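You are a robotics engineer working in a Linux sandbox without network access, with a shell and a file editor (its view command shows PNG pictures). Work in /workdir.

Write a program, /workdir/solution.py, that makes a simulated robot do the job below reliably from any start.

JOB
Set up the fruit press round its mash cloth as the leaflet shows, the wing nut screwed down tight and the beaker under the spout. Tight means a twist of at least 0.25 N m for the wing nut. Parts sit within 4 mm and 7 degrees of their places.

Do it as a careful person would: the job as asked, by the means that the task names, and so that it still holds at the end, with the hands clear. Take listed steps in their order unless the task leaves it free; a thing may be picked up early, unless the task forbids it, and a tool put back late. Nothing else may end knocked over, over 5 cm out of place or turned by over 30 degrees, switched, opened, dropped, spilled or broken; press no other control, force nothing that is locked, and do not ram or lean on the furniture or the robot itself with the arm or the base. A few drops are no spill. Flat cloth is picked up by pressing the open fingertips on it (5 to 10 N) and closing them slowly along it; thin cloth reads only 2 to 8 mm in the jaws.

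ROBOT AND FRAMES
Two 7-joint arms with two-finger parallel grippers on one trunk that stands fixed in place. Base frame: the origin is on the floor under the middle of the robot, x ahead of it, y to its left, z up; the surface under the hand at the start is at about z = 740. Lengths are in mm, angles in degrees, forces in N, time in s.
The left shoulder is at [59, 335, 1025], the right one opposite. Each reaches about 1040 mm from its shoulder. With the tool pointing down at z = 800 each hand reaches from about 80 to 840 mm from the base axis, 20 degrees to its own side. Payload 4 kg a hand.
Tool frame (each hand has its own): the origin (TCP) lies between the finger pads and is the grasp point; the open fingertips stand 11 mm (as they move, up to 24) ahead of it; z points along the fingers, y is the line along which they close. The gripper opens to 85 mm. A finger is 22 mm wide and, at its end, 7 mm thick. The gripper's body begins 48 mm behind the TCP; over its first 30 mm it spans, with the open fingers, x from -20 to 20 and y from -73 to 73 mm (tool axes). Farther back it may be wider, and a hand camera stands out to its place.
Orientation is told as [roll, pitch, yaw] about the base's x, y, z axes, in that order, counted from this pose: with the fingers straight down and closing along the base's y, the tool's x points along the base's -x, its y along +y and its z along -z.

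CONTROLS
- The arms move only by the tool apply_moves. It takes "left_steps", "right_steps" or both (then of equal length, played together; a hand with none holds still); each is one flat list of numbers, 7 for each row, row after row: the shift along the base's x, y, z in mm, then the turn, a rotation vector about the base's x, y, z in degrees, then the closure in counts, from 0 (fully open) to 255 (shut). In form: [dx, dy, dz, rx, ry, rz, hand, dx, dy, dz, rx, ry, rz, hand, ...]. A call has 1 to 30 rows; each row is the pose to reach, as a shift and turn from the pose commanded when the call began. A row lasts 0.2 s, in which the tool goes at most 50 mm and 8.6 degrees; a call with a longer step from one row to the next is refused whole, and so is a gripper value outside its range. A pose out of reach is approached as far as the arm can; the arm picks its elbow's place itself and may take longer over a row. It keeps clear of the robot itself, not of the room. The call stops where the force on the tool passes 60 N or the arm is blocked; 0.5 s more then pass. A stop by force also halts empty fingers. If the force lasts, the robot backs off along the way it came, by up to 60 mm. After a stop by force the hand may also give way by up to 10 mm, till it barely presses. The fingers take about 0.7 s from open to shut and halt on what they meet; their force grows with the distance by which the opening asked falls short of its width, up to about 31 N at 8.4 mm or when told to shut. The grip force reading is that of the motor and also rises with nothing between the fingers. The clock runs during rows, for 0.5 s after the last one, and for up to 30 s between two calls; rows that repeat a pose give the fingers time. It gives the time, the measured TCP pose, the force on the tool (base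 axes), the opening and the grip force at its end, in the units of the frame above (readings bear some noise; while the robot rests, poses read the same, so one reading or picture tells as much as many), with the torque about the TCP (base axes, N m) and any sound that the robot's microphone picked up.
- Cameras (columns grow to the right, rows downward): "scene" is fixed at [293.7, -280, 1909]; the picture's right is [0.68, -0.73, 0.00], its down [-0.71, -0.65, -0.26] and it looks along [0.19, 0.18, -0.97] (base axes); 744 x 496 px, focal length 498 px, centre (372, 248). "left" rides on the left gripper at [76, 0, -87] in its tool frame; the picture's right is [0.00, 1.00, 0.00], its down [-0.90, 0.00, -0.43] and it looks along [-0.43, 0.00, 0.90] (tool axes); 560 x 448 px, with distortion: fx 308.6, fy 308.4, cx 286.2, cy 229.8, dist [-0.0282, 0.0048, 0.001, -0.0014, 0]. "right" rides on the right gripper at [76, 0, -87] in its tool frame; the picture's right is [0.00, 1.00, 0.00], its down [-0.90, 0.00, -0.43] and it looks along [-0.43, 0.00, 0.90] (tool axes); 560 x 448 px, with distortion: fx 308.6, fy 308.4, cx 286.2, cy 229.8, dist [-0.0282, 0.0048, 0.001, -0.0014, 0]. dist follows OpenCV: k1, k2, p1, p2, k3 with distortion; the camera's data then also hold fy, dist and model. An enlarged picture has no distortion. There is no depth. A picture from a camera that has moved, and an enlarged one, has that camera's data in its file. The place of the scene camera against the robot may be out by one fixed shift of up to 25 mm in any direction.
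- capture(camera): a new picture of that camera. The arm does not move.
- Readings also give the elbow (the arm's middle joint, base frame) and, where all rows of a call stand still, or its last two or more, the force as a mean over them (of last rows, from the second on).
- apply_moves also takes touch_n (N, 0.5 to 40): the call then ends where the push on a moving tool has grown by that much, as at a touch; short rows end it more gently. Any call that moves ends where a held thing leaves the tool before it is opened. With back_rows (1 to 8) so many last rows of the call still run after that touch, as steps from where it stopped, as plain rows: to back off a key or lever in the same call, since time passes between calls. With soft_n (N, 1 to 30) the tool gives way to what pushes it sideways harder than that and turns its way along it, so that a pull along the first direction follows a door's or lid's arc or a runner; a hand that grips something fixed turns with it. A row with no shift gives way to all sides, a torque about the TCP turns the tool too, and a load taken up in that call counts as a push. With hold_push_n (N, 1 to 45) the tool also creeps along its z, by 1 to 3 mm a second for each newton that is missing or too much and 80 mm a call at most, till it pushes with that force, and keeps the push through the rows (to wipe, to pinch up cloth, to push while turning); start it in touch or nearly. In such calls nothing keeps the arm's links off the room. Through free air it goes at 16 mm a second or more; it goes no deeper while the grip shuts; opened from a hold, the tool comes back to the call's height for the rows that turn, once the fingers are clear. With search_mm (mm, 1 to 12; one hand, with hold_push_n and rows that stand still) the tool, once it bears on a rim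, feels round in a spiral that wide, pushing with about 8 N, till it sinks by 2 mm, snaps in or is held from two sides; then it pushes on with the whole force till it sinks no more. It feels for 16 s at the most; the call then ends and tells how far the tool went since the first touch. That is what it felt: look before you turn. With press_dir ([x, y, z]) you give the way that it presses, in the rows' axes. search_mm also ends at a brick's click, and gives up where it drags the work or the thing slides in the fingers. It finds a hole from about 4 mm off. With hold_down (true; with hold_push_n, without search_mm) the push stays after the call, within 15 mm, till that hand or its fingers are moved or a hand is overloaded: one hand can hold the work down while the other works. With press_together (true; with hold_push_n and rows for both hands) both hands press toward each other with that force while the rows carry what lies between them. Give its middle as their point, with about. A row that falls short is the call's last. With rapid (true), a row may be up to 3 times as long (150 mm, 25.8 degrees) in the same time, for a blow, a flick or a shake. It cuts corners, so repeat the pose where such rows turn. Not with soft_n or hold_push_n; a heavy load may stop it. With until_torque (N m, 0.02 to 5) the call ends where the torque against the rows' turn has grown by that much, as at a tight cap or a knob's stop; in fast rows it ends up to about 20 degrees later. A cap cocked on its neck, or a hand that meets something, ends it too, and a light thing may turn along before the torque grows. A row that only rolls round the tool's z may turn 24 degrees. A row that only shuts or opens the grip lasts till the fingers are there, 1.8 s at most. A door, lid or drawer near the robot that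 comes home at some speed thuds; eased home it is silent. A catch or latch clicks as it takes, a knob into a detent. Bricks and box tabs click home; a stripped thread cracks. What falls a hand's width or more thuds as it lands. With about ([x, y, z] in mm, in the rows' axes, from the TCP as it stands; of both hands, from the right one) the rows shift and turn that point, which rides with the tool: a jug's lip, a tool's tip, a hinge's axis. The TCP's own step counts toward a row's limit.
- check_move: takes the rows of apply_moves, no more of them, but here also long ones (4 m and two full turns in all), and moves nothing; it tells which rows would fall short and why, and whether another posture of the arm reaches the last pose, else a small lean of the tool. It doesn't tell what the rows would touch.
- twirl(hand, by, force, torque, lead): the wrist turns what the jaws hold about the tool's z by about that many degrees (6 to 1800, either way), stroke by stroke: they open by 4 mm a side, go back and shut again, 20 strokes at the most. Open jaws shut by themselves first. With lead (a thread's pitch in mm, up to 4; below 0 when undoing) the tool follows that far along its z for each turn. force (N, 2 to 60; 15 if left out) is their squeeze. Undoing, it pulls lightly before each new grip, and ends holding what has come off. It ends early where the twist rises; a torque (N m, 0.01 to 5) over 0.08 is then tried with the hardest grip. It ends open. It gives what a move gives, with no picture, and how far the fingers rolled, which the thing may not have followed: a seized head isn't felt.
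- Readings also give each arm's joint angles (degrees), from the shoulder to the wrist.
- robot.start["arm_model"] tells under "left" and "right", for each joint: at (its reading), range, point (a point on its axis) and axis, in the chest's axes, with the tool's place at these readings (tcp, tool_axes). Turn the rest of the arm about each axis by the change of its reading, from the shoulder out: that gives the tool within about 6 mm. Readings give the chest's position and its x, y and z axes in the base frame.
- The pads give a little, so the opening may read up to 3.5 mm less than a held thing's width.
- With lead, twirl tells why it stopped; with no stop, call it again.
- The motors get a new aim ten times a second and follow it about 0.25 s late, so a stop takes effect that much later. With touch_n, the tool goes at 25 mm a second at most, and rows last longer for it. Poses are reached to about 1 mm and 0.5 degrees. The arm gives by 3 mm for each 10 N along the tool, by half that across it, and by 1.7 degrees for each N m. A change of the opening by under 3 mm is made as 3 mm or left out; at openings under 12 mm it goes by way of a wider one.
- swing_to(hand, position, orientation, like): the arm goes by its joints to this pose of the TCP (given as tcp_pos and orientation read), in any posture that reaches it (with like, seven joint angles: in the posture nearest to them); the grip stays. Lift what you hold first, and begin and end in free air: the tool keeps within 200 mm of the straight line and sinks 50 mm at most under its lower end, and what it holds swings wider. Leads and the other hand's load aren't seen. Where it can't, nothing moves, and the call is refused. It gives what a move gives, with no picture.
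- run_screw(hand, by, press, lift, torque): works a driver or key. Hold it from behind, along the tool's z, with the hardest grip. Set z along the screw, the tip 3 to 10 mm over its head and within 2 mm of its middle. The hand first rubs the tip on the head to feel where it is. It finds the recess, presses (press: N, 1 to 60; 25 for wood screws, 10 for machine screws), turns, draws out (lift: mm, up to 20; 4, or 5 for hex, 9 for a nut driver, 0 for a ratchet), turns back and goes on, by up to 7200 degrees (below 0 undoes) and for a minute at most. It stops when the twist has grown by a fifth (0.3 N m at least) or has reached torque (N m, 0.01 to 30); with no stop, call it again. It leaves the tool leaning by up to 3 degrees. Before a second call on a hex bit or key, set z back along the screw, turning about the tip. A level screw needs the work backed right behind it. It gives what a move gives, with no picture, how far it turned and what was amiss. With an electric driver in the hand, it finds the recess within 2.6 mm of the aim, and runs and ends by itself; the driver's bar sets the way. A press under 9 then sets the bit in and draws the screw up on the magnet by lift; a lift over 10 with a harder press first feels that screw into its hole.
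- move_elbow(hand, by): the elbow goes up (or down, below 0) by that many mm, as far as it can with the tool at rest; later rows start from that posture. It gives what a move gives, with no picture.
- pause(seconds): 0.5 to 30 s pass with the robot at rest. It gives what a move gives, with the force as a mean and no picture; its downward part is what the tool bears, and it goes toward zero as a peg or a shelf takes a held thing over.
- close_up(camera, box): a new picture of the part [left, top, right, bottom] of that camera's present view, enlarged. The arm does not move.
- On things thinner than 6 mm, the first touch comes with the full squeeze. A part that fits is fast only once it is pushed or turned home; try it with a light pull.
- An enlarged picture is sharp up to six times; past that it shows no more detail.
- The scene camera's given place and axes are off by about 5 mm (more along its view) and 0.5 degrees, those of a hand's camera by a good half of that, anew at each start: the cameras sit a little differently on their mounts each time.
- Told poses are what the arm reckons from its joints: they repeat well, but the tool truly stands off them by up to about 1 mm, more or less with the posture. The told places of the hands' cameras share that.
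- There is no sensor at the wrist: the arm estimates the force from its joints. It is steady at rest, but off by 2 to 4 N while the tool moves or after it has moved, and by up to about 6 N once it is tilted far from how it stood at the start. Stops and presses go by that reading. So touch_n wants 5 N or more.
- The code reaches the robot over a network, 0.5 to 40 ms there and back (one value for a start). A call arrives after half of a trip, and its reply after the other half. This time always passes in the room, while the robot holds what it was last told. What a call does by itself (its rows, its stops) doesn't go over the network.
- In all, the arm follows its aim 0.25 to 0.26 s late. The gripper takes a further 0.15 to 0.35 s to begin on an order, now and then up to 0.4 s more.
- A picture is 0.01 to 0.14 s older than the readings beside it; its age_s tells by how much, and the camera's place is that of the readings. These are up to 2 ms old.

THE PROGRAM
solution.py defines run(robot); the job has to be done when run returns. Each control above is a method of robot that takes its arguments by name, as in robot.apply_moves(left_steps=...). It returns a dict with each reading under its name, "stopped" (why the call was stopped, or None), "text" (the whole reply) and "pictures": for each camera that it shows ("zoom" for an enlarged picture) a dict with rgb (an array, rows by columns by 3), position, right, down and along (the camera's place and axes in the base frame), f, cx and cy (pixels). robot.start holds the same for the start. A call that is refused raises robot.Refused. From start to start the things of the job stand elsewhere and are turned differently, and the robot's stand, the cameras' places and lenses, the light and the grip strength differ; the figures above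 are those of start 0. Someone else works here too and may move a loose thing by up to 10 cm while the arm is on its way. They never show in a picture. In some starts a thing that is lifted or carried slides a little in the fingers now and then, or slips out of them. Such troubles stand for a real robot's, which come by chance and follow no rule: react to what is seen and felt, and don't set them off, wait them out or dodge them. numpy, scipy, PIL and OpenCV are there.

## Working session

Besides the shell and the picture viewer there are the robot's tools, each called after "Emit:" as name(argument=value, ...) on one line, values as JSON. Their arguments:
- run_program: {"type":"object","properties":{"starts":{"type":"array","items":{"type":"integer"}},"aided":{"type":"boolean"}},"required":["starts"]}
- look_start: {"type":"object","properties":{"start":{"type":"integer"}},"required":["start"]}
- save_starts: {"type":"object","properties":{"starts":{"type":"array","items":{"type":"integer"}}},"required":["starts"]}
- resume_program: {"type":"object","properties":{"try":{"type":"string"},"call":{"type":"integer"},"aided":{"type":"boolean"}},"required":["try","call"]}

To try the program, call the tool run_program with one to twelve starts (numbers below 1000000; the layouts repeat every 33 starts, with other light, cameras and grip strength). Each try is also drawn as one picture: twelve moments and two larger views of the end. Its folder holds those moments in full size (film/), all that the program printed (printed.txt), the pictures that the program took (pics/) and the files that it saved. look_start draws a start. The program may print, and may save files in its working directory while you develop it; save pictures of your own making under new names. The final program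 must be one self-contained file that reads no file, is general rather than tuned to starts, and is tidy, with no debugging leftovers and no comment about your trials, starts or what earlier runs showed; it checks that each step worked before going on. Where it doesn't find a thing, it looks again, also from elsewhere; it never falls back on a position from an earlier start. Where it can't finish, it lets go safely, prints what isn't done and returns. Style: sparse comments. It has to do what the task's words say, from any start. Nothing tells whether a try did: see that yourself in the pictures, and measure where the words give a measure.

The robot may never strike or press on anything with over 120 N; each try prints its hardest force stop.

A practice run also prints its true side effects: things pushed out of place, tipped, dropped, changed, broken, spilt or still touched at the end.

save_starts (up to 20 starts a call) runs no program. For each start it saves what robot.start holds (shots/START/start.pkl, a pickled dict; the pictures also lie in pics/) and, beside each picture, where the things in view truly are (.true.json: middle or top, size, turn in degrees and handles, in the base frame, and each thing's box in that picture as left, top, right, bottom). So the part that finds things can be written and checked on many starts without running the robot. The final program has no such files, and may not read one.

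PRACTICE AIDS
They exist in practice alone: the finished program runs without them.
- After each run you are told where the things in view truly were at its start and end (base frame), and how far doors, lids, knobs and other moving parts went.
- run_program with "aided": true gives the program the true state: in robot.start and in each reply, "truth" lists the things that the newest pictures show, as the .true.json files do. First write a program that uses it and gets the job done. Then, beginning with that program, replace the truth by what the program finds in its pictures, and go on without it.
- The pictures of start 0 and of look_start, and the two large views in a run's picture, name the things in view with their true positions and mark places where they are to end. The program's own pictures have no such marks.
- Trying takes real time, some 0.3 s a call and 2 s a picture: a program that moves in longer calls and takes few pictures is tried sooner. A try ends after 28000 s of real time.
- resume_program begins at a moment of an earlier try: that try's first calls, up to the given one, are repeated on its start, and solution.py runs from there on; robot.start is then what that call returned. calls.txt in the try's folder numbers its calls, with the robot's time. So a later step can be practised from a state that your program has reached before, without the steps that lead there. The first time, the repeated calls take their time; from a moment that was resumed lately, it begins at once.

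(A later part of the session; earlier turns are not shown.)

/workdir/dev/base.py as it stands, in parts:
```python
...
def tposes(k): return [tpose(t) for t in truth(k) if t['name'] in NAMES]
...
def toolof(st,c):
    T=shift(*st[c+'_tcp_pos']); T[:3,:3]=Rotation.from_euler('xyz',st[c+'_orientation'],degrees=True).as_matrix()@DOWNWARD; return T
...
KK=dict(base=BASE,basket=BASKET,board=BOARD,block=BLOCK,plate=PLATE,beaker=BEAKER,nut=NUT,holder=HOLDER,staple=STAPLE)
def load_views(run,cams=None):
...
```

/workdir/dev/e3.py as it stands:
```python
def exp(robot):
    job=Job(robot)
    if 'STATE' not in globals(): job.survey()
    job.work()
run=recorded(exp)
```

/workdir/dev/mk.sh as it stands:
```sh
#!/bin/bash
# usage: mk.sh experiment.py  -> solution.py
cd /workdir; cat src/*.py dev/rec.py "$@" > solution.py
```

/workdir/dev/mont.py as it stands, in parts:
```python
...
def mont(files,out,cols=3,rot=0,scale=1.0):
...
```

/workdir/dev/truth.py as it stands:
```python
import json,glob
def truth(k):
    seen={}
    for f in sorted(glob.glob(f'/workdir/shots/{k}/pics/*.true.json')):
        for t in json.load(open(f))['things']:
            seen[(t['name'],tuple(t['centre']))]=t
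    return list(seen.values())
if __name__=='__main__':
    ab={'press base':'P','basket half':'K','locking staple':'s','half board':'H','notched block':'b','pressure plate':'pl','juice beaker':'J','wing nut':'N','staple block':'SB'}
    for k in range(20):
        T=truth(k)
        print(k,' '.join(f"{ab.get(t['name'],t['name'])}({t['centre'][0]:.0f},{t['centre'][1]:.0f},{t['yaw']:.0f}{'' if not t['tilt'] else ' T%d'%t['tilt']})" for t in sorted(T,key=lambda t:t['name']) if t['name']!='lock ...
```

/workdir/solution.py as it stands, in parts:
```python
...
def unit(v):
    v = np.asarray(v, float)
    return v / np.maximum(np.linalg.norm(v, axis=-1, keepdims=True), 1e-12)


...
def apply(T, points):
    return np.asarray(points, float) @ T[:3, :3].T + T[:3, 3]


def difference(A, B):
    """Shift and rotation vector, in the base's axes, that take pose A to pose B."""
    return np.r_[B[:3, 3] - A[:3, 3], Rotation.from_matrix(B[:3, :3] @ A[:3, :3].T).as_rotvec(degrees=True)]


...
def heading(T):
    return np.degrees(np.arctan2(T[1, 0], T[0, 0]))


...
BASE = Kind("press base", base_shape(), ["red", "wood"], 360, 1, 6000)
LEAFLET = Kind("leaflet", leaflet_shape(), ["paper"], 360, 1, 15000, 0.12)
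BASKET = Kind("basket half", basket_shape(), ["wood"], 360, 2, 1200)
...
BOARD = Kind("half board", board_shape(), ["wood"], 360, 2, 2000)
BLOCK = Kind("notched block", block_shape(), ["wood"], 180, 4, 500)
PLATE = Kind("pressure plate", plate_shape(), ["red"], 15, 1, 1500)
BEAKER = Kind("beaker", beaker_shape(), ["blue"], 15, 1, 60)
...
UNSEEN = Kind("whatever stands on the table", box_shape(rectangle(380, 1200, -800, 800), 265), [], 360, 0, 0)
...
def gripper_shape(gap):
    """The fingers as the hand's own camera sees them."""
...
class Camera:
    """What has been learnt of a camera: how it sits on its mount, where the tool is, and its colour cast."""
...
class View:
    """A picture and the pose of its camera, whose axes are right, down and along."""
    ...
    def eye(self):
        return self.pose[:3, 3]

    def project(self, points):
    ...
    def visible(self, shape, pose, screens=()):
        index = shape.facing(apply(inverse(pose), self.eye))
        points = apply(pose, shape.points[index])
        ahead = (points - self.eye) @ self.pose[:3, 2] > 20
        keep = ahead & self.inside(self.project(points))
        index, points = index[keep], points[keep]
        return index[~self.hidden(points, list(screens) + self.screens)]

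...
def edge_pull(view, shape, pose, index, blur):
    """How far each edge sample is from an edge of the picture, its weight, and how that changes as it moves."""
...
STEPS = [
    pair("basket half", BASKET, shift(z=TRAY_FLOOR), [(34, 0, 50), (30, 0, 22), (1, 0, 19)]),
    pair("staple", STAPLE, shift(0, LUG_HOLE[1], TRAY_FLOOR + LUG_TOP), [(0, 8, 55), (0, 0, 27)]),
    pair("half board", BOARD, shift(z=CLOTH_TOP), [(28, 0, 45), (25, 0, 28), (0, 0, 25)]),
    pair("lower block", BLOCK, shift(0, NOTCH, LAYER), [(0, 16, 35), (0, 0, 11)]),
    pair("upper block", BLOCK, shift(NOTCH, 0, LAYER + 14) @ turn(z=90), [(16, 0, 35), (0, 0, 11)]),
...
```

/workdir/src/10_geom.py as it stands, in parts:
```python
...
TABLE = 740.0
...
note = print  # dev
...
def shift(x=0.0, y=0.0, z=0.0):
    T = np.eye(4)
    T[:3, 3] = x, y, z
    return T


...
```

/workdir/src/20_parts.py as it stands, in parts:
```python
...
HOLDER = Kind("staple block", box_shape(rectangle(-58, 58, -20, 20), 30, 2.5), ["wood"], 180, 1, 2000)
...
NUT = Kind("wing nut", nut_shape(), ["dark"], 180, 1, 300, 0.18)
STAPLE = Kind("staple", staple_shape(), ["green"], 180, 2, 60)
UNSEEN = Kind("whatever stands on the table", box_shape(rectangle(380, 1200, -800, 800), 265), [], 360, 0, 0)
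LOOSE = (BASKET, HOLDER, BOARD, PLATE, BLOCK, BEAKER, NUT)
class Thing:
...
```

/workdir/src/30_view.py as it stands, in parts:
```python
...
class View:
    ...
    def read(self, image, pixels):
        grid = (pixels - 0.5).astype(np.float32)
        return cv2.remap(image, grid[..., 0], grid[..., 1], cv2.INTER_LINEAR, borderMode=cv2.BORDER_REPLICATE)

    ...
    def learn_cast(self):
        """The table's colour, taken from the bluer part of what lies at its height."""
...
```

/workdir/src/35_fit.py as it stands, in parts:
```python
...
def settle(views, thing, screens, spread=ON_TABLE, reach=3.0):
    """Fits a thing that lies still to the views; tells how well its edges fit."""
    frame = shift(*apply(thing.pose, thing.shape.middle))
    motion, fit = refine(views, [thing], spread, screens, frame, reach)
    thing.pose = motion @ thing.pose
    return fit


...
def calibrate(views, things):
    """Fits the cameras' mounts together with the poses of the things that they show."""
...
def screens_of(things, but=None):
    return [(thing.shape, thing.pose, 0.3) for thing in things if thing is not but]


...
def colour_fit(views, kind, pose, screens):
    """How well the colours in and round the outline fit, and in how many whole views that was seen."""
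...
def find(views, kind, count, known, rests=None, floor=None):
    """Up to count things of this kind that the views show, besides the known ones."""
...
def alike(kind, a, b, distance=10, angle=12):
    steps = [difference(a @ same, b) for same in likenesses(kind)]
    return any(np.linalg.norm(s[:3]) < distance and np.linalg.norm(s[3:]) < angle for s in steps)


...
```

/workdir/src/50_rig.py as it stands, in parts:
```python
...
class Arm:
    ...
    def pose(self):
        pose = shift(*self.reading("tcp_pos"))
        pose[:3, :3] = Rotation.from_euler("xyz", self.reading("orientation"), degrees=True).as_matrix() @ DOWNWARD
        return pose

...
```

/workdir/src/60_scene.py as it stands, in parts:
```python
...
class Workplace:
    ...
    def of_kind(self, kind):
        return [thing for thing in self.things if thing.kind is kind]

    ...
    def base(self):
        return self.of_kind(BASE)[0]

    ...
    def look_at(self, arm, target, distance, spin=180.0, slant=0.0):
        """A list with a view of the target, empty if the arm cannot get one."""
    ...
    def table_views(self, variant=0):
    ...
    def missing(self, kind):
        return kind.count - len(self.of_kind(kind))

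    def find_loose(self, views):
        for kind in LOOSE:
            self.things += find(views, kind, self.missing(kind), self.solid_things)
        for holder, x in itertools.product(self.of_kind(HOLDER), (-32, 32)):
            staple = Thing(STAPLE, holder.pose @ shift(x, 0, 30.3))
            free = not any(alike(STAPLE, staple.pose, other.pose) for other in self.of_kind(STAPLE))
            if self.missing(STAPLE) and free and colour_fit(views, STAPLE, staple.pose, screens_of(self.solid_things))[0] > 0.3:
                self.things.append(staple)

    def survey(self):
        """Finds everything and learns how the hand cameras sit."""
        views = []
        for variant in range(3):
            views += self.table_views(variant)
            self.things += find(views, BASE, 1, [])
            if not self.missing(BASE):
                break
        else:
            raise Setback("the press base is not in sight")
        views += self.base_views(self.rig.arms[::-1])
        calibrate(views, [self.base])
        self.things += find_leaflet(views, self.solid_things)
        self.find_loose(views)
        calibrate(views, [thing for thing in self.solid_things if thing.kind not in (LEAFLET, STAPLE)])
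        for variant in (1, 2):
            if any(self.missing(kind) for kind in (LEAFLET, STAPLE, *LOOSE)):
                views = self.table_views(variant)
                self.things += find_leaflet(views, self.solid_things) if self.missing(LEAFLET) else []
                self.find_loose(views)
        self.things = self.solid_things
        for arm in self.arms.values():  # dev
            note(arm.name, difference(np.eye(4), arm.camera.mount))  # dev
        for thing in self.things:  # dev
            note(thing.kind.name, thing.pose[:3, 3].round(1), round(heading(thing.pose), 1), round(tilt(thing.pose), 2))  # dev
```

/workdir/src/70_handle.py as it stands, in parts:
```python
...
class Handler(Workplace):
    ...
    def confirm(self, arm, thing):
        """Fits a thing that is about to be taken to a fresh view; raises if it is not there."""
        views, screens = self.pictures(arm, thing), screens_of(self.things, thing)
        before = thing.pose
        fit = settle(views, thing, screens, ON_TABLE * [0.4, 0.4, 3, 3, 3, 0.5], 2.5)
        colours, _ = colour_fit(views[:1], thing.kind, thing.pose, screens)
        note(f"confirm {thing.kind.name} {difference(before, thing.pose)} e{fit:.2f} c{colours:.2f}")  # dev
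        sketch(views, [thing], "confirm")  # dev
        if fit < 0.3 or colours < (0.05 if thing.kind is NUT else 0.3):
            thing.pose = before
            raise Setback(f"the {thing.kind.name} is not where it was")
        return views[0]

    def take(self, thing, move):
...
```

Emit:
run_program(starts=[2])

```text
start 2: the program ran to its end; ended at 168 s after 70 calls; force stops 0; side effects: none; picture: runs/010_start2/film.png
truly, at the start (base frame, mm): press base middle [516.0, 35.0, 863.0], turned 91.0 degrees; basket half middle [599.0, 227.0, 786.0], turned 94.0 degrees; locking staple middle [603.0, -146.0, 767.0], turned -117.0 degrees; basket half middle [442.0, 443.0, 786.0], turned -15.0 degrees; locking staple middle [574.0, -203.0, 767.0], turned -117.0 degrees; half board middle [408.0, 237.0, 753.0], turned -5.0 degrees; half board middle [607.0, 417.0, 753.0], turned -121.0 degrees; notched block middle [399.0, -132.0, 750.0], turned -153.0 degrees; notched block middle [730.0, -102.0, 750.0], turned -68.0 degrees; notched block middle [535.0, -416.0, 750.0], turned -131.0 degrees; notched block middle [453.0, -191.0, 750.0], turned 11.0 degrees; pressure plate middle [454.0, -289.0, 750.0], turned 59.0 degrees; juice beaker middle [735.0, -333.0, 766.0], turned 54.0 degrees; wing nut middle [611.0, -306.0, 755.0], turned -90.0 degrees; staple block middle [588.0, -175.0, 755.0], turned -117.0 degrees
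truly, at the end (base frame, mm): press base middle [516.0, 35.0, 863.0], turned 91.0 degrees; basket half middle [599.0, 227.0, 786.0], turned 94.0 degrees; locking staple middle [603.0, -146.0, 767.0], turned -117.0 degrees; basket half middle [389.0, 369.0, 786.0], turned -17.0 degrees; locking staple middle [574.0, -203.0, 767.0], turned -117.0 degrees; half board middle [408.0, 237.0, 753.0], turned -5.0 degrees; half board middle [607.0, 417.0, 753.0], turned -121.0 degrees; notched block middle [399.0, -132.0, 750.0], turned -153.0 degrees; notched block middle [730.0, -102.0, 750.0], turned -68.0 degrees; notched block middle [535.0, -416.0, 750.0], turned -131.0 degrees; notched block middle [453.0, -191.0, 750.0], turned 11.0 degrees; pressure plate middle [454.0, -289.0, 750.0], turned 59.0 degrees; juice beaker middle [735.0, -333.0, 766.0], turned 54.0 degrees; wing nut middle [611.0, -306.0, 755.0], turned -90.0 degrees
Traceback (most recent call last):
  File "solution.py", line 1649, in run
    try: fn(r)
         ~~^^^
  File "solution.py", line 1657, in exp
    job.work()
    ~~~~~~~~^^
  File "solution.py", line 1596, in work
    self.serve(self.open_places(step))
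    ~~~~~~~~~~^^^^^^^^^^^^^^^^^^^^^^^^
  File "solution.py", line 1584, in serve
    self.take(thing, move)
    ~~~~~~~~~^^^^^^^^^^^^^
  File "solution.py", line 1438, in take
    view = self.confirm(arm, thing)
  File "solution.py", line 1430, in confirm
    raise Setback(f"the {thing.kind.name} is not where it was")
<run_path>.Setback: the basket half is not where it was
calls 70 real time 130 cpu 29
```

```bash
cd /workdir; ls runs/010_start2; tail -32 runs/010_start2/notes.txt | head -22; tail -12 runs/010_start2/calls.txt; cat dev/mont.py; cp runs/010_start2/sk_070_confirm0.jpg /tmp/a.jpg
```

```text
calls.txt
film
film.png
log.pkl
marks.pkl
notes.txt
pics
printed.txt
sk_070_confirm0.jpg
solution.py
[67] staple block [ 589.1 -174.4  740. ] 62.9 0.01
[67] half board [621.  440.8 740. ] -121.4 0.01
[67] half board [380.5 239.8 740.1] -5.1 0.01
[67] pressure plate [ 454.6 -289.4  740. ] -6.8 0.01
[67] notched block [ 399.7 -131.7  740. ] 27.5 0.01
[67] notched block [ 453.8 -190.9  740. ] 11.5 0.01
[67] notched block [ 535.7 -416.8  740.1] 48.9 0.0
[67] notched block [ 731.2 -101.1  739.9] 111.8 0.01
[67] beaker [ 736.8 -332.6  740.3] 6.9 0.0
[67] wing nut [ 612.5 -305.8  739.9] 90.2 0.0
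[67] MARK step
[67] === basket half left cost 0.8 width 7 lean 24 clock 159.2
[70] confirm basket half [-0.08  0.13 -0.   -0.   -0.   -0.08] e0.00 c-0.01
[70] Traceback (most recent call last):
  File "solution.py", line 1649, in run
    try: fn(r)
         ~~^^^
  File "solution.py", line 1657, in exp
    job.work()
    ~~~~~~~~^^
  File "solution.py", line 1596, in work
    self.serve(self.open_places(step))
59 147.3 s apply_moves
60 149.6 s apply_moves
61 149.6 s capture
62 152.8 s apply_moves
63 152.8 s capture
64 157.0 s apply_moves
65 157.0 s capture
66 159.2 s apply_moves
67 159.2 s capture
68 163.0 s apply_moves
69 167.6 s apply_moves
70 167.6 s capture
import sys
from PIL import Image, ImageDraw
def mont(files,out,cols=3,rot=0,scale=1.0):
    ims=[Image.open(f).convert('RGB').rotate(rot,expand=True) for f in files]
    ims=[i.resize((int(i.width*scale),int(i.height*scale)),Image.LANCZOS) for i in ims]
    w=max(i.width for i in ims);h=max(i.height for i in ims)
    rows=(len(ims)+cols-1)//cols
    W=Image.new('RGB',(w*cols,h*rows))
    d=ImageDraw.Draw(W)
    for j,i in enumerate(ims):
        W.paste(i,((j%cols)*w,(j//cols)*h)); d.text(((j%cols)*w+3,(j//cols)*h+3),files[j].split('/')[-1],fill=(255,255,0))
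    W.save(out)
if __name__=='__main__':
    mont(sys.argv[5:],sys.argv[1],int(sys.argv[2]),int(sys.argv[3]),float(sys.argv[4]))
```

View /tmp/a.jpg

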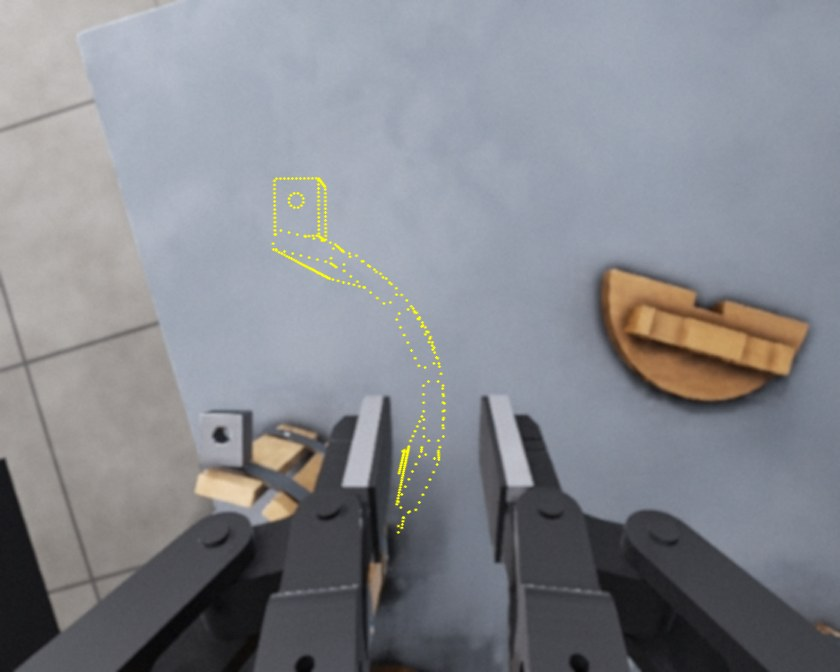

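```bash
cd /workdir; cat > /tmp/n.py <<'EOF'
exec(open('/workdir/dev/base.py').read())
ims=[]
for k in (1,2,10,11):
    V=load_views(f'runs/009_start{k}')
    for v in V: v.learn_cast()
    things=[Thing(KK[n],T) for n,T in tposes(k)]
    calibrate(V,[t for t in things if t.kind is not STAPLE])
    h=[t for t in things if t.kind is HOLDER][0]; things=[t for t in things if t.kind is not STAPLE]
    for x in(-32,32):
        T=h.pose@shift(x,0,30.3); print(k,colour_fit(V,STAPLE,T,screens_of(things)),colour_fit(V,STAPLE,T,screens_of(things,h)))
EOF
python /tmp/n.py
```

```text
1 (0.0, 0.0) (np.float32(0.46810642), np.float32(9.0))
1 (0.0, 0.0) (np.float32(0.46401092), np.float32(7.0315027))
2 (0.0, 0.0) (np.float32(0.45635104), np.float32(10.800012))
2 (0.0, 0.0) (np.float32(0.49575666), np.float32(10.9292755))
10 (0.0, 0.0) (np.float32(0.4383792), np.float32(10.17076))
10 (np.float32(0.0), np.float32(0.00090396573)) (np.float32(0.48179796), np.float32(7.4140935))
11 (0.0, 0.0) (np.float32(0.35593635), np.float32(10.205703))
11 (np.float32(0.13327007), np.float32(0.00059352844)) (np.float32(0.38576844), np.float32(7.7320414))
```

```bash
cd /workdir; python - <<'EOF'
p='src/60_scene.py'; s=open(p).read()
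i=s.index("    def find_loose(self, views):"); j=s.index("    def survey(self):")
s=s[:i]+'''    def colours_of(self, views, thing):
        screens = [other for other in self.solid_things if not (thing.kind is STAPLE and other.kind is HOLDER)]
        return colour_fit(views, thing.kind, thing.pose, screens_of(screens, thing))

    def find_loose(self, views):
        for kind in LOOSE:
            self.things += find(views, kind, self.missing(kind), self.solid_things)
        for holder, x in itertools.product(self.of_kind(HOLDER), (-32, 32)):
            staple = Thing(STAPLE, holder.pose @ shift(x, 0, 30.3))
            known = any(alike(STAPLE, staple.pose, other.pose) for other in self.of_kind(STAPLE))
            if self.missing(STAPLE) and not known and self.colours_of(views, staple)[0] > 0.15:
                self.things.append(staple)

    def refresh(self, views):
        """Forgets the loose things that these views show to be gone, and finds those that are missing."""
        for thing in list(self.things):
            if thing.kind in (STAPLE, *LOOSE) and not thing.place and self.colours_of(views, thing)[1] > 0.5:
                fit = 1.0 if thing.kind is STAPLE else settle(views, thing, screens_of(self.things, thing))
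                if fit * self.colours_of(views, thing)[0] < 0.7 * thing.kind.least_score:
                    note(f"gone: {thing.kind.name} {thing.pose[:3, 3]} e{fit:.2f} c{self.colours_of(views, thing)}")  # dev
                    self.things.remove(thing)
        self.find_loose(views)

    def look_again(self, arm, near):
        views = [view for spin in (130, 230) for view in self.look_at(arm, np.r_[near[:2], TABLE], 380, spin, 10)]
        self.refresh(views)
        for variant in range(3):
            if any(self.missing(kind) for kind in (STAPLE, *LOOSE)):
                self.refresh(self.table_views(variant))

'''+s[j:]
open(p,'w').write(s)
p='src/20_parts.py'; s=open(p).read()
s=s.replace('["green"], 180, 2, 60)','["green"], 180, 2, 60, 0.2)')
open(p,'w').write(s)
p='src/70_handle.py'; s=open(p).read()
s=s.replace("colours, _ = colour_fit(views[:1], thing.kind, thing.pose, screens)","colours, _ = self.colours_of(views[:1], thing)")
s=s.replace('''        if fit < 0.3 or colours < (0.05 if thing.kind is NUT else 0.3):
            thing.pose = before
''','''        if fit < 0.3 or colours < (0.05 if thing.kind in (NUT, STAPLE) else 0.3):
            thing.pose = before
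''')
open(p,'w').write(s)
p='src/80_job.py'; s=open(p).read()
s=s.replace('''        self.take(thing, move)
''','''        try:
            self.take(thing, move)
        except Setback as setback:
            note(setback)  # dev
            if arm.load or "where" not in str(setback):
                raise
            return self.look_again(arm, thing.pose[:3, 3])
''')
open(p,'w').write(s)
EOF
dev/mk.sh dev/e3.py; python -c "import solution"
```

```text
(no output)
```

Emit:
run_program(starts=[2])

```text
start 2: the program ran to its end; ended at 153 s after 83 calls; force stops 0; side effects: press half1 is still touched; picture: runs/011_start2/film.png
truly, at the start (base frame, mm): press base middle [516.0, 35.0, 863.0], turned 91.0 degrees; basket half middle [599.0, 227.0, 786.0], turned 94.0 degrees; locking staple middle [603.0, -146.0, 767.0], turned -117.0 degrees; basket half middle [442.0, 443.0, 786.0], turned -15.0 degrees; locking staple middle [574.0, -203.0, 767.0], turned -117.0 degrees; half board middle [408.0, 237.0, 753.0], turned -5.0 degrees; half board middle [607.0, 417.0, 753.0], turned -121.0 degrees; notched block middle [399.0, -132.0, 750.0], turned -153.0 degrees; notched block middle [730.0, -102.0, 750.0], turned -68.0 degrees; notched block middle [535.0, -416.0, 750.0], turned -131.0 degrees; notched block middle [453.0, -191.0, 750.0], turned 11.0 degrees; pressure plate middle [454.0, -289.0, 750.0], turned 59.0 degrees; juice beaker middle [735.0, -333.0, 766.0], turned 54.0 degrees; wing nut middle [611.0, -306.0, 755.0], turned -90.0 degrees; staple block middle [588.0, -175.0, 755.0], turned -117.0 degrees
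truly, at the end (base frame, mm): press base middle [516.0, 35.0, 863.0], turned 91.0 degrees; basket half middle [599.0, 227.0, 786.0], turned 94.0 degrees; locking staple middle [603.0, -146.0, 767.0], turned -117.0 degrees; basket half middle [489.0, 2.0, 878.0], turned -90.0 degrees; locking staple middle [574.0, -203.0, 767.0], turned -117.0 degrees; half board middle [408.0, 237.0, 753.0], turned -5.0 degrees; half board middle [607.0, 417.0, 753.0], turned -121.0 degrees; notched block middle [399.0, -132.0, 750.0], turned -153.0 degrees; notched block middle [730.0, -102.0, 750.0], turned -68.0 degrees; notched block middle [535.0, -416.0, 750.0], turned -131.0 degrees; notched block middle [453.0, -191.0, 750.0], turned 11.0 degrees; pressure plate middle [454.0, -289.0, 750.0], turned 59.0 degrees; juice beaker middle [735.0, -333.0, 766.0], turned 54.0 degrees; wing nut middle [611.0, -306.0, 755.0], turned -90.0 degrees; staple block middle [588.0, -175.0, 755.0], turned -117.0 degrees
Traceback (most recent call last):
  File "solution.py", line 1676, in run
    try: fn(r)
         ~~^^^
  File "solution.py", line 1684, in exp
    job.work()
    ~~~~~~~~^^
  File "solution.py", line 1623, in work
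    self.serve(self.open_places(step))
    ~~~~~~~~~~^^^^^^^^^^^^^^^^^^^^^^^^
  File "solution.py", line 1612, in serve
    self.put(arm, spot_of(place, self.base.pose), move.target, place)
    ~~~~~~~~^^^^^^^^^^^^^^^^^^^^^^^^^^^^^^^^^^^^^^^^^^^^^^^^^^^^^^^^^
  File "solution.py", line 1551, in put
    raise Setback(f"the {thing.kind.name} does not go into its place")
<run_path>.Setback: the basket half does not go into its place
calls 83 real time 158 cpu 29
```

```bash
cd /workdir; cat > dev/sk.py <<'EOF'
import sys,glob
sys.path.insert(0,'/workdir/dev')
from mont import mont
run=glob.glob(f'/workdir/runs/{sys.argv[1]}*')[0]
fs=[f for a in sys.argv[3:] for f in sorted(glob.glob(f'{run}/sk_{a}*'))]
n=len(fs); cols=1 if n==1 else 2 if n<=4 else 3 if n<=9 else 4
mont(fs,'/tmp/a.png',cols,0,float(sys.argv[2]))
EOF
sed -n '/MARK step/,$p' runs/011_start2/notes.txt | cut -c1-200 | head -90; ls runs/011_start2 | grep sk_ | tr '\n' ' '
```

```text
[31] MARK step
[31] === basket half left cost 0.6 width 7 lean 24 clock 63.0
[34] confirm basket half [ 0.07 -0.52  0.02  0.    0.09  0.47] e0.78 c0.77
[37]   gripped gap 8.3 of 7 force [ 1.  -0.5  3.6] off [-0.03 -0.04  0.5  -0.3   0.03  0.08]
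[40]   hold [ 0.44  0.32  0.84  1.29  0.29 -1.17] e0.77/0.73 gap 8.3 f [-1.1 -0.2  0. ]
[43]   hold [ 0.74  0.51  0.41  1.56 -0.09 -1.23] e0.70/0.62 gap 8.3 f [-2.   0.7 -0.7]
[43]   assembly [-0.06 -0.6   0.    0.03  0.18  0.19] e0.77
[46]   hold [ 0.92  0.56 -0.15  1.3  -0.07 -1.29] e0.72/0.67 gap 8.3 f [-0.3 -0.6  1. ]
[46]   assembly [-0.39  1.74 -0.84 -0.33  0.01 -0.28] e0.78
[46]   line up [-0.64  1.19 -1.29 -0.3  -0.2   0.08]
[48]   hold [ 1.07  0.55 -0.42  1.22 -0.22 -1.31] e0.70/0.66 gap 8.3 f [-1.3 -1.6  0.2]
[48]   assembly [ 0.2  -0.06 -0.74 -0.34 -0.02 -0.06] e0.76
[48]   line up [ 0.21  0.49  0.    0.11 -0.04  0.01]
[50]   hold [ 1.03  0.56 -0.38  1.24 -0.18 -1.29] e0.74/0.70 gap 8.3 f [-1.5  0.3 -0.8]
[50]   assembly [-0.26 -0.08 -0.87 -0.35  0.02  0.05] e0.76
[50]   line up [-0.61  0.14 -0.46  0.12  0.01  0.09]
[50] MARK lower
[51]   lowered: stopped in row 6 (left hand): the force on the tool changed by as much as was asked; the commanded pose now lies on the row's line, as far along as the tool got left 10.9 force [-1.4 -
[54]   hold [ 1.16  0.83  0.    1.25 -1.03 -1.29] e0.69/0.56 gap 8.3 f [-1.3 -1.   0. ]
[54]   assembly [ 0.28  0.16 -1.24 -0.37 -0.07 -0.05] e0.78
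[54]   line up [ 2.11 -1.66  0.45 -0.38 -0.94 -0.3 ]
[56]   hold [ 1.37  0.61 -1.1   0.9  -1.17 -1.21] e0.64/0.60 gap 8.3 f [-1.5  0.7 -0.3]
[56]   assembly [-0.19  0.02 -0.96 -0.35 -0.03 -0.02] e0.79
[56]   line up [ 1.33  0.46 -0.19  0.43 -0.04 -0.06]
[58]   hold [ 1.35  0.6  -0.75  0.95 -1.23 -1.31] e0.67/0.62 gap 8.3 f [-1.3 -0.9 -0.1]
[58]   assembly [ 0.26 -0.35 -0.9  -0.34  0.01  0.13] e0.77
[58]   line up [-0.03 -0.77  0.13 -0.25 -0.09 -0.04]
[58] MARK lower
[59]   lowered: stopped in row 6 (left hand): the force on the tool changed by as much as was asked; the commanded pose now lies on the row's line, as far along as the tool got left 11.5 force [-0.4 -
[62]   hold [ 2.63  0.04 -3.67 -0.2  -3.6  -1.3 ] e0.51/0.58 gap 8.3 f [-0.5  0.6 -0.7]
[62]   assembly [-0.13  0.21 -0.77 -0.35 -0.03 -0.1 ] e0.79
[62]   line up [ 2.91  2.55 -1.83  1.28 -2.15  0.86]
[64]   hold [ 2.1   0.38 -1.87  0.4  -3.21 -1.46] e0.65/0.62 gap 8.3 f [-0.7 -0.1 -1.8]
[64]   assembly [-0.29  0.22 -0.68 -0.49 -0.03  0.02] e0.77
[64]   line up [-0.14  0.03  1.62 -0.5   0.13 -0.46]
[66]   hold [ 2.05  0.41 -1.73  0.31 -3.18 -1.59] e0.66/0.63 gap 8.3 f [-2.2  0.6 -0.7]
[66]   assembly [ 0.1  -0.18 -0.86 -0.49 -0.02  0.04] e0.77
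[66]   line up [-0.06  0.03 -0.14 -0.14  0.13  0.06]
[66] MARK lower
[67]   lowered: stopped in row 5 (left hand): the force on the tool changed by as much as was asked; the commanded pose now lies on the row's line, as far along as the tool got left 13.6 force [-1.  -
[70]   hold [ 1.9   0.28 -1.89 -0.32 -4.1  -1.7 ] e0.65/0.60 gap 7.9 f [-2.3 -0.2  0.3]
[70]   assembly [-0.01 -0.06 -0.95 -0.35 -0.02 -0.01] e0.76
[70]   line up [ 1.97  0.2   0.93  1.07 -1.13 -0.11]
[72]   hold [ 1.94  0.27 -1.89 -0.37 -4.17 -1.79] e0.64/0.60 gap 7.9 f [-2.9  1.   0. ]
[72]   assembly [ 0.03  0.35 -0.58 -0.53 -0.   -0.  ] e0.76
[72]   line up [-0.29  0.22  0.28 -0.15  0.03 -0.27]
[72] MARK lower
[73]   lowered: stopped in row 5 (left hand): the force on the tool changed by as much as was asked; the commanded pose now lies on the row's line, as far along as the tool got left 13.7 force [-0.4 -
[76]   hold [ 2.04  0.4  -2.11 -0.52 -5.09 -1.72] e0.67/0.64 gap 7.9 f [-1.7  1.8  0.9]
[76]   assembly [ 0.23 -0.45 -0.91 -0.36 -0.03  0.03] e0.77
[76]   line up [ 1.82 -0.13 -0.7   0.19 -0.88  0.43]
[78]   hold [ 1.96  0.12 -2.26 -0.71 -5.15 -1.59] e0.67/0.64 gap 7.9 f [-1.1 -0.5  1.2]
[78]   assembly [-0.3   0.47 -0.99 -0.51 -0.01 -0.08] e0.75
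[78]   line up [ 0.66 -0.09  0.79 -0.11  0.01  0.  ]
[80]   hold [ 2.07  0.05 -2.08 -0.82 -5.44 -1.79] e0.65/0.62 gap 7.9 f [-1.7 -1.4  0.8]
[80]   assembly [ 0.06 -0.55 -0.87 -0.36  0.01 -0.03] e0.75
[80]   line up [ 0.34  0.21 -0.18  0.36 -0.43 -0.21]
[80] MARK lower
[81]   lowered: stopped in row 6 (left hand): the force on the tool changed by as much as was asked; the commanded pose now lies on the row's line, as far along as the tool got left 13.5 force [-1.4 -
[83] Traceback (most recent call last):
  File "solution.py", line 1676, in run
    try: fn(r)
         ~~^^^
  File "solution.py", line 1684, in exp
    job.work()
    ~~~~~~~~^^
  File "solution.py", line 1623, in work
    self.serve(self.open_places(step))
    ~~~~~~~~~~^^^^^^^^^^^^^^^^^^^^^^^^
  File "solution.py", line 1612, in serve
    self.put(arm, spot_of(place, self.base.pose), move.target, place)
    ~~~~~~~~^^^^^^^^^^^^^^^^^^^^^^^^^^^^^^^^^^^^^^^^^^^^^^^^^^^^^^^^^
  File "solution.py", line 1551, in put
    raise Setback(f"the {thing.kind.name} does not go into its place")
<run_path>.Setback: the basket half does not go into its place

sk_034_confirm0.jpg sk_043_sight0.jpg sk_046_sight0.jpg sk_048_sight0.jpg sk_050_sight0.jpg sk_054_sight0.jpg sk_056_sight0.jpg sk_058_sight0.jpg sk_062_sight0.jpg sk_064_sight0.jpg sk_066_sight0.jpg sk_070_sight0.jpg sk_072_sight0.jpg sk_076_sight0.jpg sk_078_sight0.jpg sk_080_sight0.jpg 
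```

```bash
cd /workdir; python dev/sk.py 011 1 034 043 046 050; grep lowered runs/011_start2/notes.txt | cut -c170-
```

```text
ool got left 10.9 force [-1.4 -3.2 -0.3]
ool got left 11.5 force [-0.4 -1.3  1.2]
ool got left 13.6 force [-1.  -0.6 -1.4]
ool got left 13.7 force [-0.4 -1.8  1.9]
ool got left 13.5 force [-1.4 -1.7  0.5]
```

View /tmp/a.png

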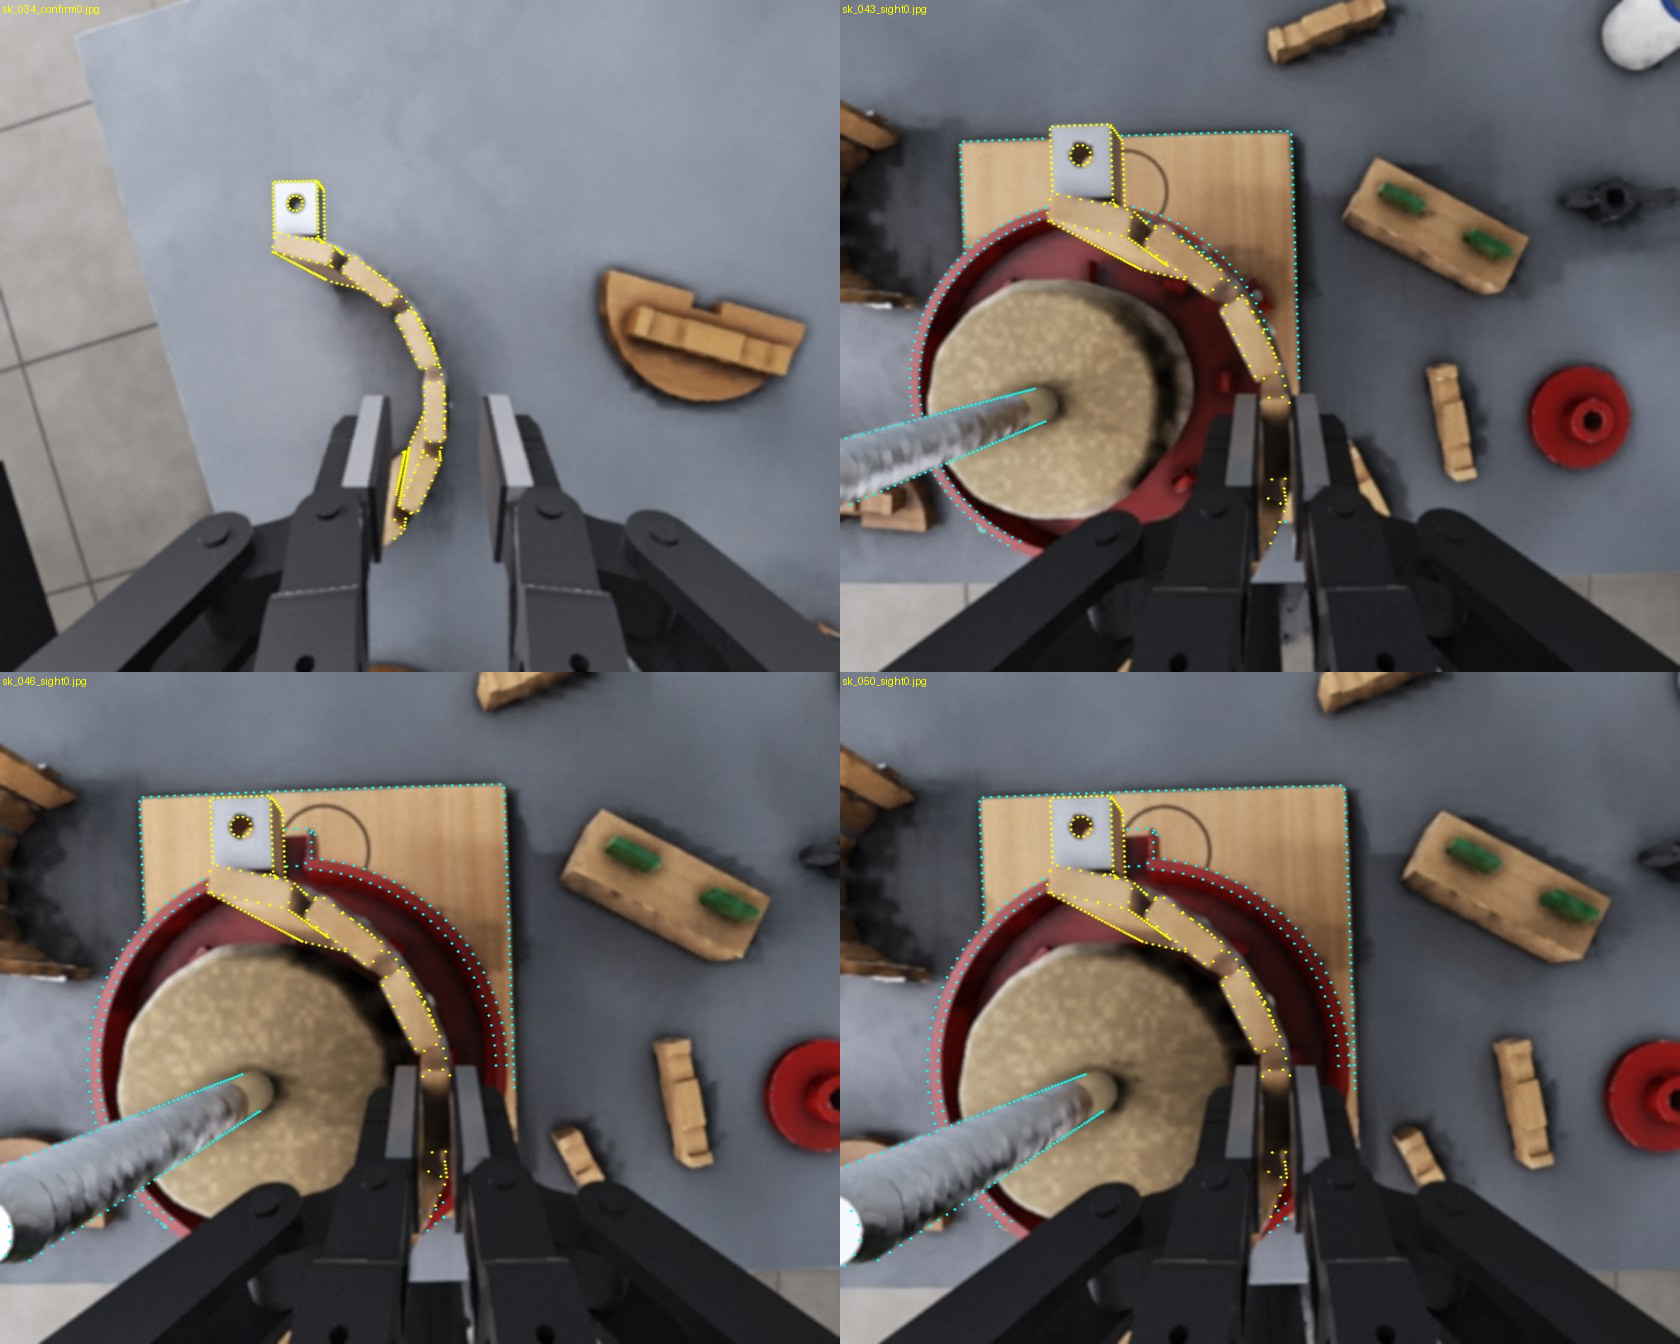

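```bash
cd /workdir; cat >> dev/base.py <<'EOF'

KINDS={k.name:k for k in (BASE,LEAFLET,BASKET,HOLDER,BOARD,BLOCK,PLATE,BEAKER,NUT,STAPLE,UNSEEN)}
PLACES=[p for st in STEPS for p in st]
def rundir(r): return glob.glob(f'/workdir/runs/{r}*')[0]
class Run:
    def __init__(s,r):
        s.dir=rundir(r); s.log=pickle.load(open(s.dir+'/log.pkl','rb')); s.marks=pickle.load(open(s.dir+'/marks.pkl','rb'))
        src=open(s.dir+'/solution.py').read(); s.first=int(src.split('FIRST_CALL=')[1].split()[0]) if '\nFIRST_CALL=' in src else 0
    def state(s,n):
        m=max([k for k in s.marks if k<=n] or [min(s.marks)]); st=pickle.loads(s.marks[m][1]); things=[]
        for name,T,p in st['things']:
            t=Thing(KINDS[name],T); t.place=None if p is None else PLACES[p]; things.append(t)
        cams={}
        for a,d in st['arms'].items():
            cams[a]=Camera(); cams[a].__dict__.update(d['camera'])
        return things,cams,st['arms']
    def reading(s,n):
        for name,kw,r,t in s.log[:n-s.first+1][::-1]:
            if not isinstance(r,tuple) and 'left_tcp_pos' in r: return r
    def view(s,n,cams=None):
        name,kw,r,t=s.log[n-s.first]; c=kw['camera']; cams=cams or s.state(n)[1]
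        v=View(list(r['pictures'].values())[0],cams[c]); st=s.reading(n); v.name=c; v.kind=name; v.n=n
        v.tool=v.told@cams[c].tool; v.tcp=toolof(st,c); v.gap=st[c+'_finger_gap']; v.screens=[(gripper_shape(round(v.gap)),v.tool,1.5)]
        return v
    def pics(s): return [i+s.first for i,l in enumerate(s.log) if l[0] in('capture','close_up')]
def draw(v,things,s=2,box=None):
    im=cv2.resize(v.rgb,None,fx=s,fy=s,interpolation=cv2.INTER_CUBIC)
    for k,t in enumerate(things):
        idx=v.visible(t.shape,t.pose,screens_of(things,t))
        for q in v.project(apply(t.pose,t.shape.points[idx]))*s-0.5:
            cv2.circle(im,(int(q[0]*16),int(q[1]*16)),14,(255,255,0) if k==len(things)-1 else (0,255,255),-1,cv2.LINE_AA,4)
    if box is not None: im=im[int(box[1]*s):int(box[3]*s),int(box[0]*s):int(box[2]*s)]
    return im
EOF
cat > /tmp/n.py <<'EOF'
exec(open('/workdir/dev/base.py').read())
R=Run('011'); things,cams,arms=R.state(31); base=[t for t in things if t.kind is BASE][0]
print(base.pose[:3,3],heading(base.pose))
P=base.shape.points; r=np.hypot(P[:,0],P[:,1])
groups={'board':P[:,2]<12.5,'rimout':(P[:,2]>92)&(P[:,2]<94)&(r>95),'rimin':(P[:,2]>92)&(P[:,2]<94)&(r<95),'spout':(P[:,2]>70)&(P[:,2]<90),'spindle':P[:,2]>140}
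for n in R.pics():
    if n>50: break
    v=R.view(n,cams); idx=v.visible(base.shape,base.pose,screens_of([t for t in things if t is not base]))
    if len(idx)<100: continue
    out=[]
    for g,m in groups.items():
        i=idx[m[idx]]
        if len(i)<15: out.append(' '*24); continue
        off,w,sl,pts,vo=edge_pull(v,base.shape,base.pose,i,1.0)
        rad=unit((pts-base.pose[:3,3])*[1,1,0]) if g!='board' else base.shape.n1[i]@base.pose[:3,:3].T
        if g=='spindle': rad=unit(base.shape.n1[i]+base.shape.n2[i])@base.pose[:3,:3].T
        A=np.c_[sl[:,:2],(sl*rad).sum(1)]; x=np.linalg.solve(A.T@(A*w[:,None])+np.eye(3)*0.1,A.T@(w*off))
        out.append(f'{g[:6]} {x[0]:5.1f}{x[1]:5.1f} r{x[2]:5.1f}')
    print(n,v.name[0],int(np.linalg.norm(v.eye-base.pose[:3,3])),difference(v.tool,v.tcp)[:3].round(1),'|'.join(out))
EOF
python /tmp/n.py
```

```text
[489.18  34.67 739.78] 91.48110474851553
3 l 605 [-0.3 -0.1  0. ] board  -0.4 -1.8 r  0.6|rimout  -0.7 -0.6 r -0.1|rimin   0.2 -0.3 r -0.5|                        |                        
7 l 504 [ 0.1 -0.2  0.2] board  -0.4  0.6 r  0.2|rimout  -0.8 -0.4 r  0.2|rimin   0.2  0.2 r -1.1|spout   0.6  0.9 r -0.3|                        
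9 l 458 [-0.2  0.2  0.1] board  -0.5  0.6 r  0.5|rimout  -0.3  0.5 r -0.6|rimin  -0.1  0.2 r -0.8|spout   0.5  0.5 r -0.8|spindl  -0.0  0.1 r  0.0
16 r 524 [-0.5 -0.1  0.2] board  -0.1 -0.8 r  0.6|rimout   0.3 -0.3 r  0.4|rimin   0.1 -0.4 r  0.3|                        |                        
18 r 482 [-0.2  0.  -0.2] board  -0.3 -0.3 r  0.2|rimout  -0.1 -0.2 r  0.0|rimin  -0.0 -0.4 r -0.4|spout   0.1 -0.6 r -0.7|spindl   0.2  0.0 r  0.0
20 r 433 [-0.6 -0.5  0. ] board   0.4  0.2 r  0.4|rimout   0.4  0.3 r  0.0|rimin   0.4  0.0 r -0.3|spout  -0.0 -0.4 r -0.3|spindl   0.1  0.3 r  0.0
22 r 437 [-0.2 -0.  -0.2] board   0.1  0.3 r  0.3|rimout   0.3  0.1 r -0.1|rimin   0.2 -0.0 r -0.1|spout  -0.4  0.2 r  0.2|spindl  -0.0 -0.2 r -0.1
24 r 431 [-1.2  0.2 -0.2] board   0.6 -0.3 r  0.5|rimout   0.3 -0.2 r -0.0|rimin   0.5 -0.3 r -0.1|spout  -1.2  0.1 r  0.3|spindl   0.9 -0.3 r -0.1
27 l 427 [-0.6 -0.5 -0.1] board  -0.9  0.0 r  0.6|rimout  -0.5  0.2 r -0.5|rimin  -0.5 -0.1 r -0.6|spout   0.9  0.1 r -1.1|spindl  -0.4  0.0 r -0.3
29 l 432 [-0.2 -0.3 -0.2] board  -0.6 -0.1 r  0.6|rimout   0.1  0.1 r -0.3|rimin  -0.0 -0.4 r -0.7|spout   0.0 -1.1 r -0.6|spindl   0.2  0.1 r  0.1
31 l 427 [-0.6 -0.5 -0.1] board  -0.8  0.2 r  0.7|rimout  -0.8  0.2 r -0.2|rimin  -0.7 -0.1 r -0.6|spout  -0.7 -0.8 r -0.5|spindl  -0.7  0.1 r  0.0
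43 l 349 [ 0.1 -0.  -0. ] board  -0.9 -0.1 r  0.4|rimout  -0.5 -0.2 r  0.1|rimin  -0.3 -0.7 r -0.6|spout   0.4 -0.6 r  0.3|spindl   0.0  0.0 r  0.0
46 l 311 [ 0.1 -0.2  0.2] board  -1.0  0.2 r  0.3|rimout  -0.5  0.6 r -0.4|rimin  -0.2  0.1 r -0.8|spout  -0.7  0.1 r  0.1|spindl   0.2  0.1 r -0.0
48 l 310 [-0.2 -0.1 -0.1] board  -0.8  0.2 r  0.5|rimout  -0.2  0.6 r -0.3|rimin  -0.0  0.1 r -0.7|spout  -1.8  0.2 r  1.3|spindl   0.0  0.6 r  0.0
50 l 310 [0.  0.  0.2] board  -1.1 -0.0 r  0.4|rimout  -0.4  0.5 r -0.4|rimin  -0.2 -0.0 r -0.8|spout  -1.9  0.2 r  1.3|spindl  -0.1  0.4 r -0.0
```

```bash
cd /workdir; python - <<'EOF'
import glob,sys
sys.path.insert(0,'dev')
from mont import mont
fs=sorted(glob.glob('runs/008_start2/pics/*.png'))+sorted(glob.glob('runs/007_start0/pics/*.png'))
print(len(fs))
mont(fs[:80],'/tmp/a.png',10,0,0.28)
EOF
```

```text
56
```

View /tmp/a.png

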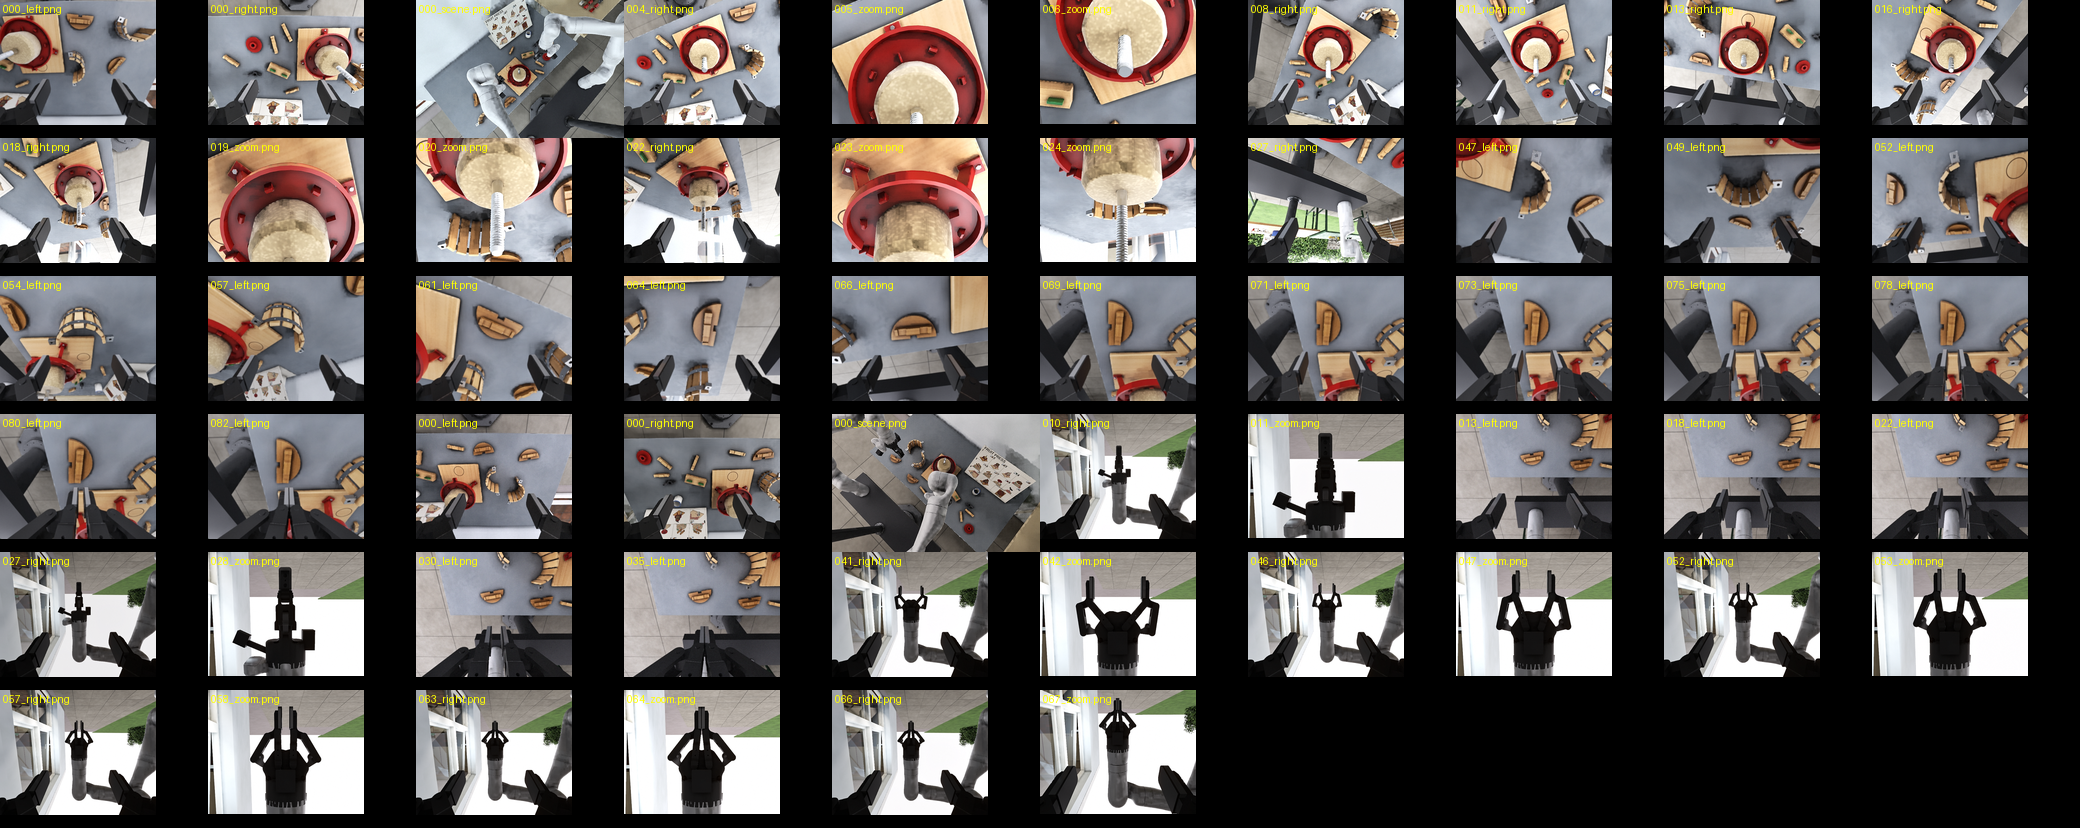

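```bash
cd /workdir; python - <<'EOF'
import glob,sys
sys.path.insert(0,'dev')
from mont import mont
fs=[f'runs/008_start2/pics/{n}_zoom.png' for n in ('005','006','019','023')]
mont(fs,'/tmp/a.png',2,0,1.4)
EOF
```

```text
(no output)
```

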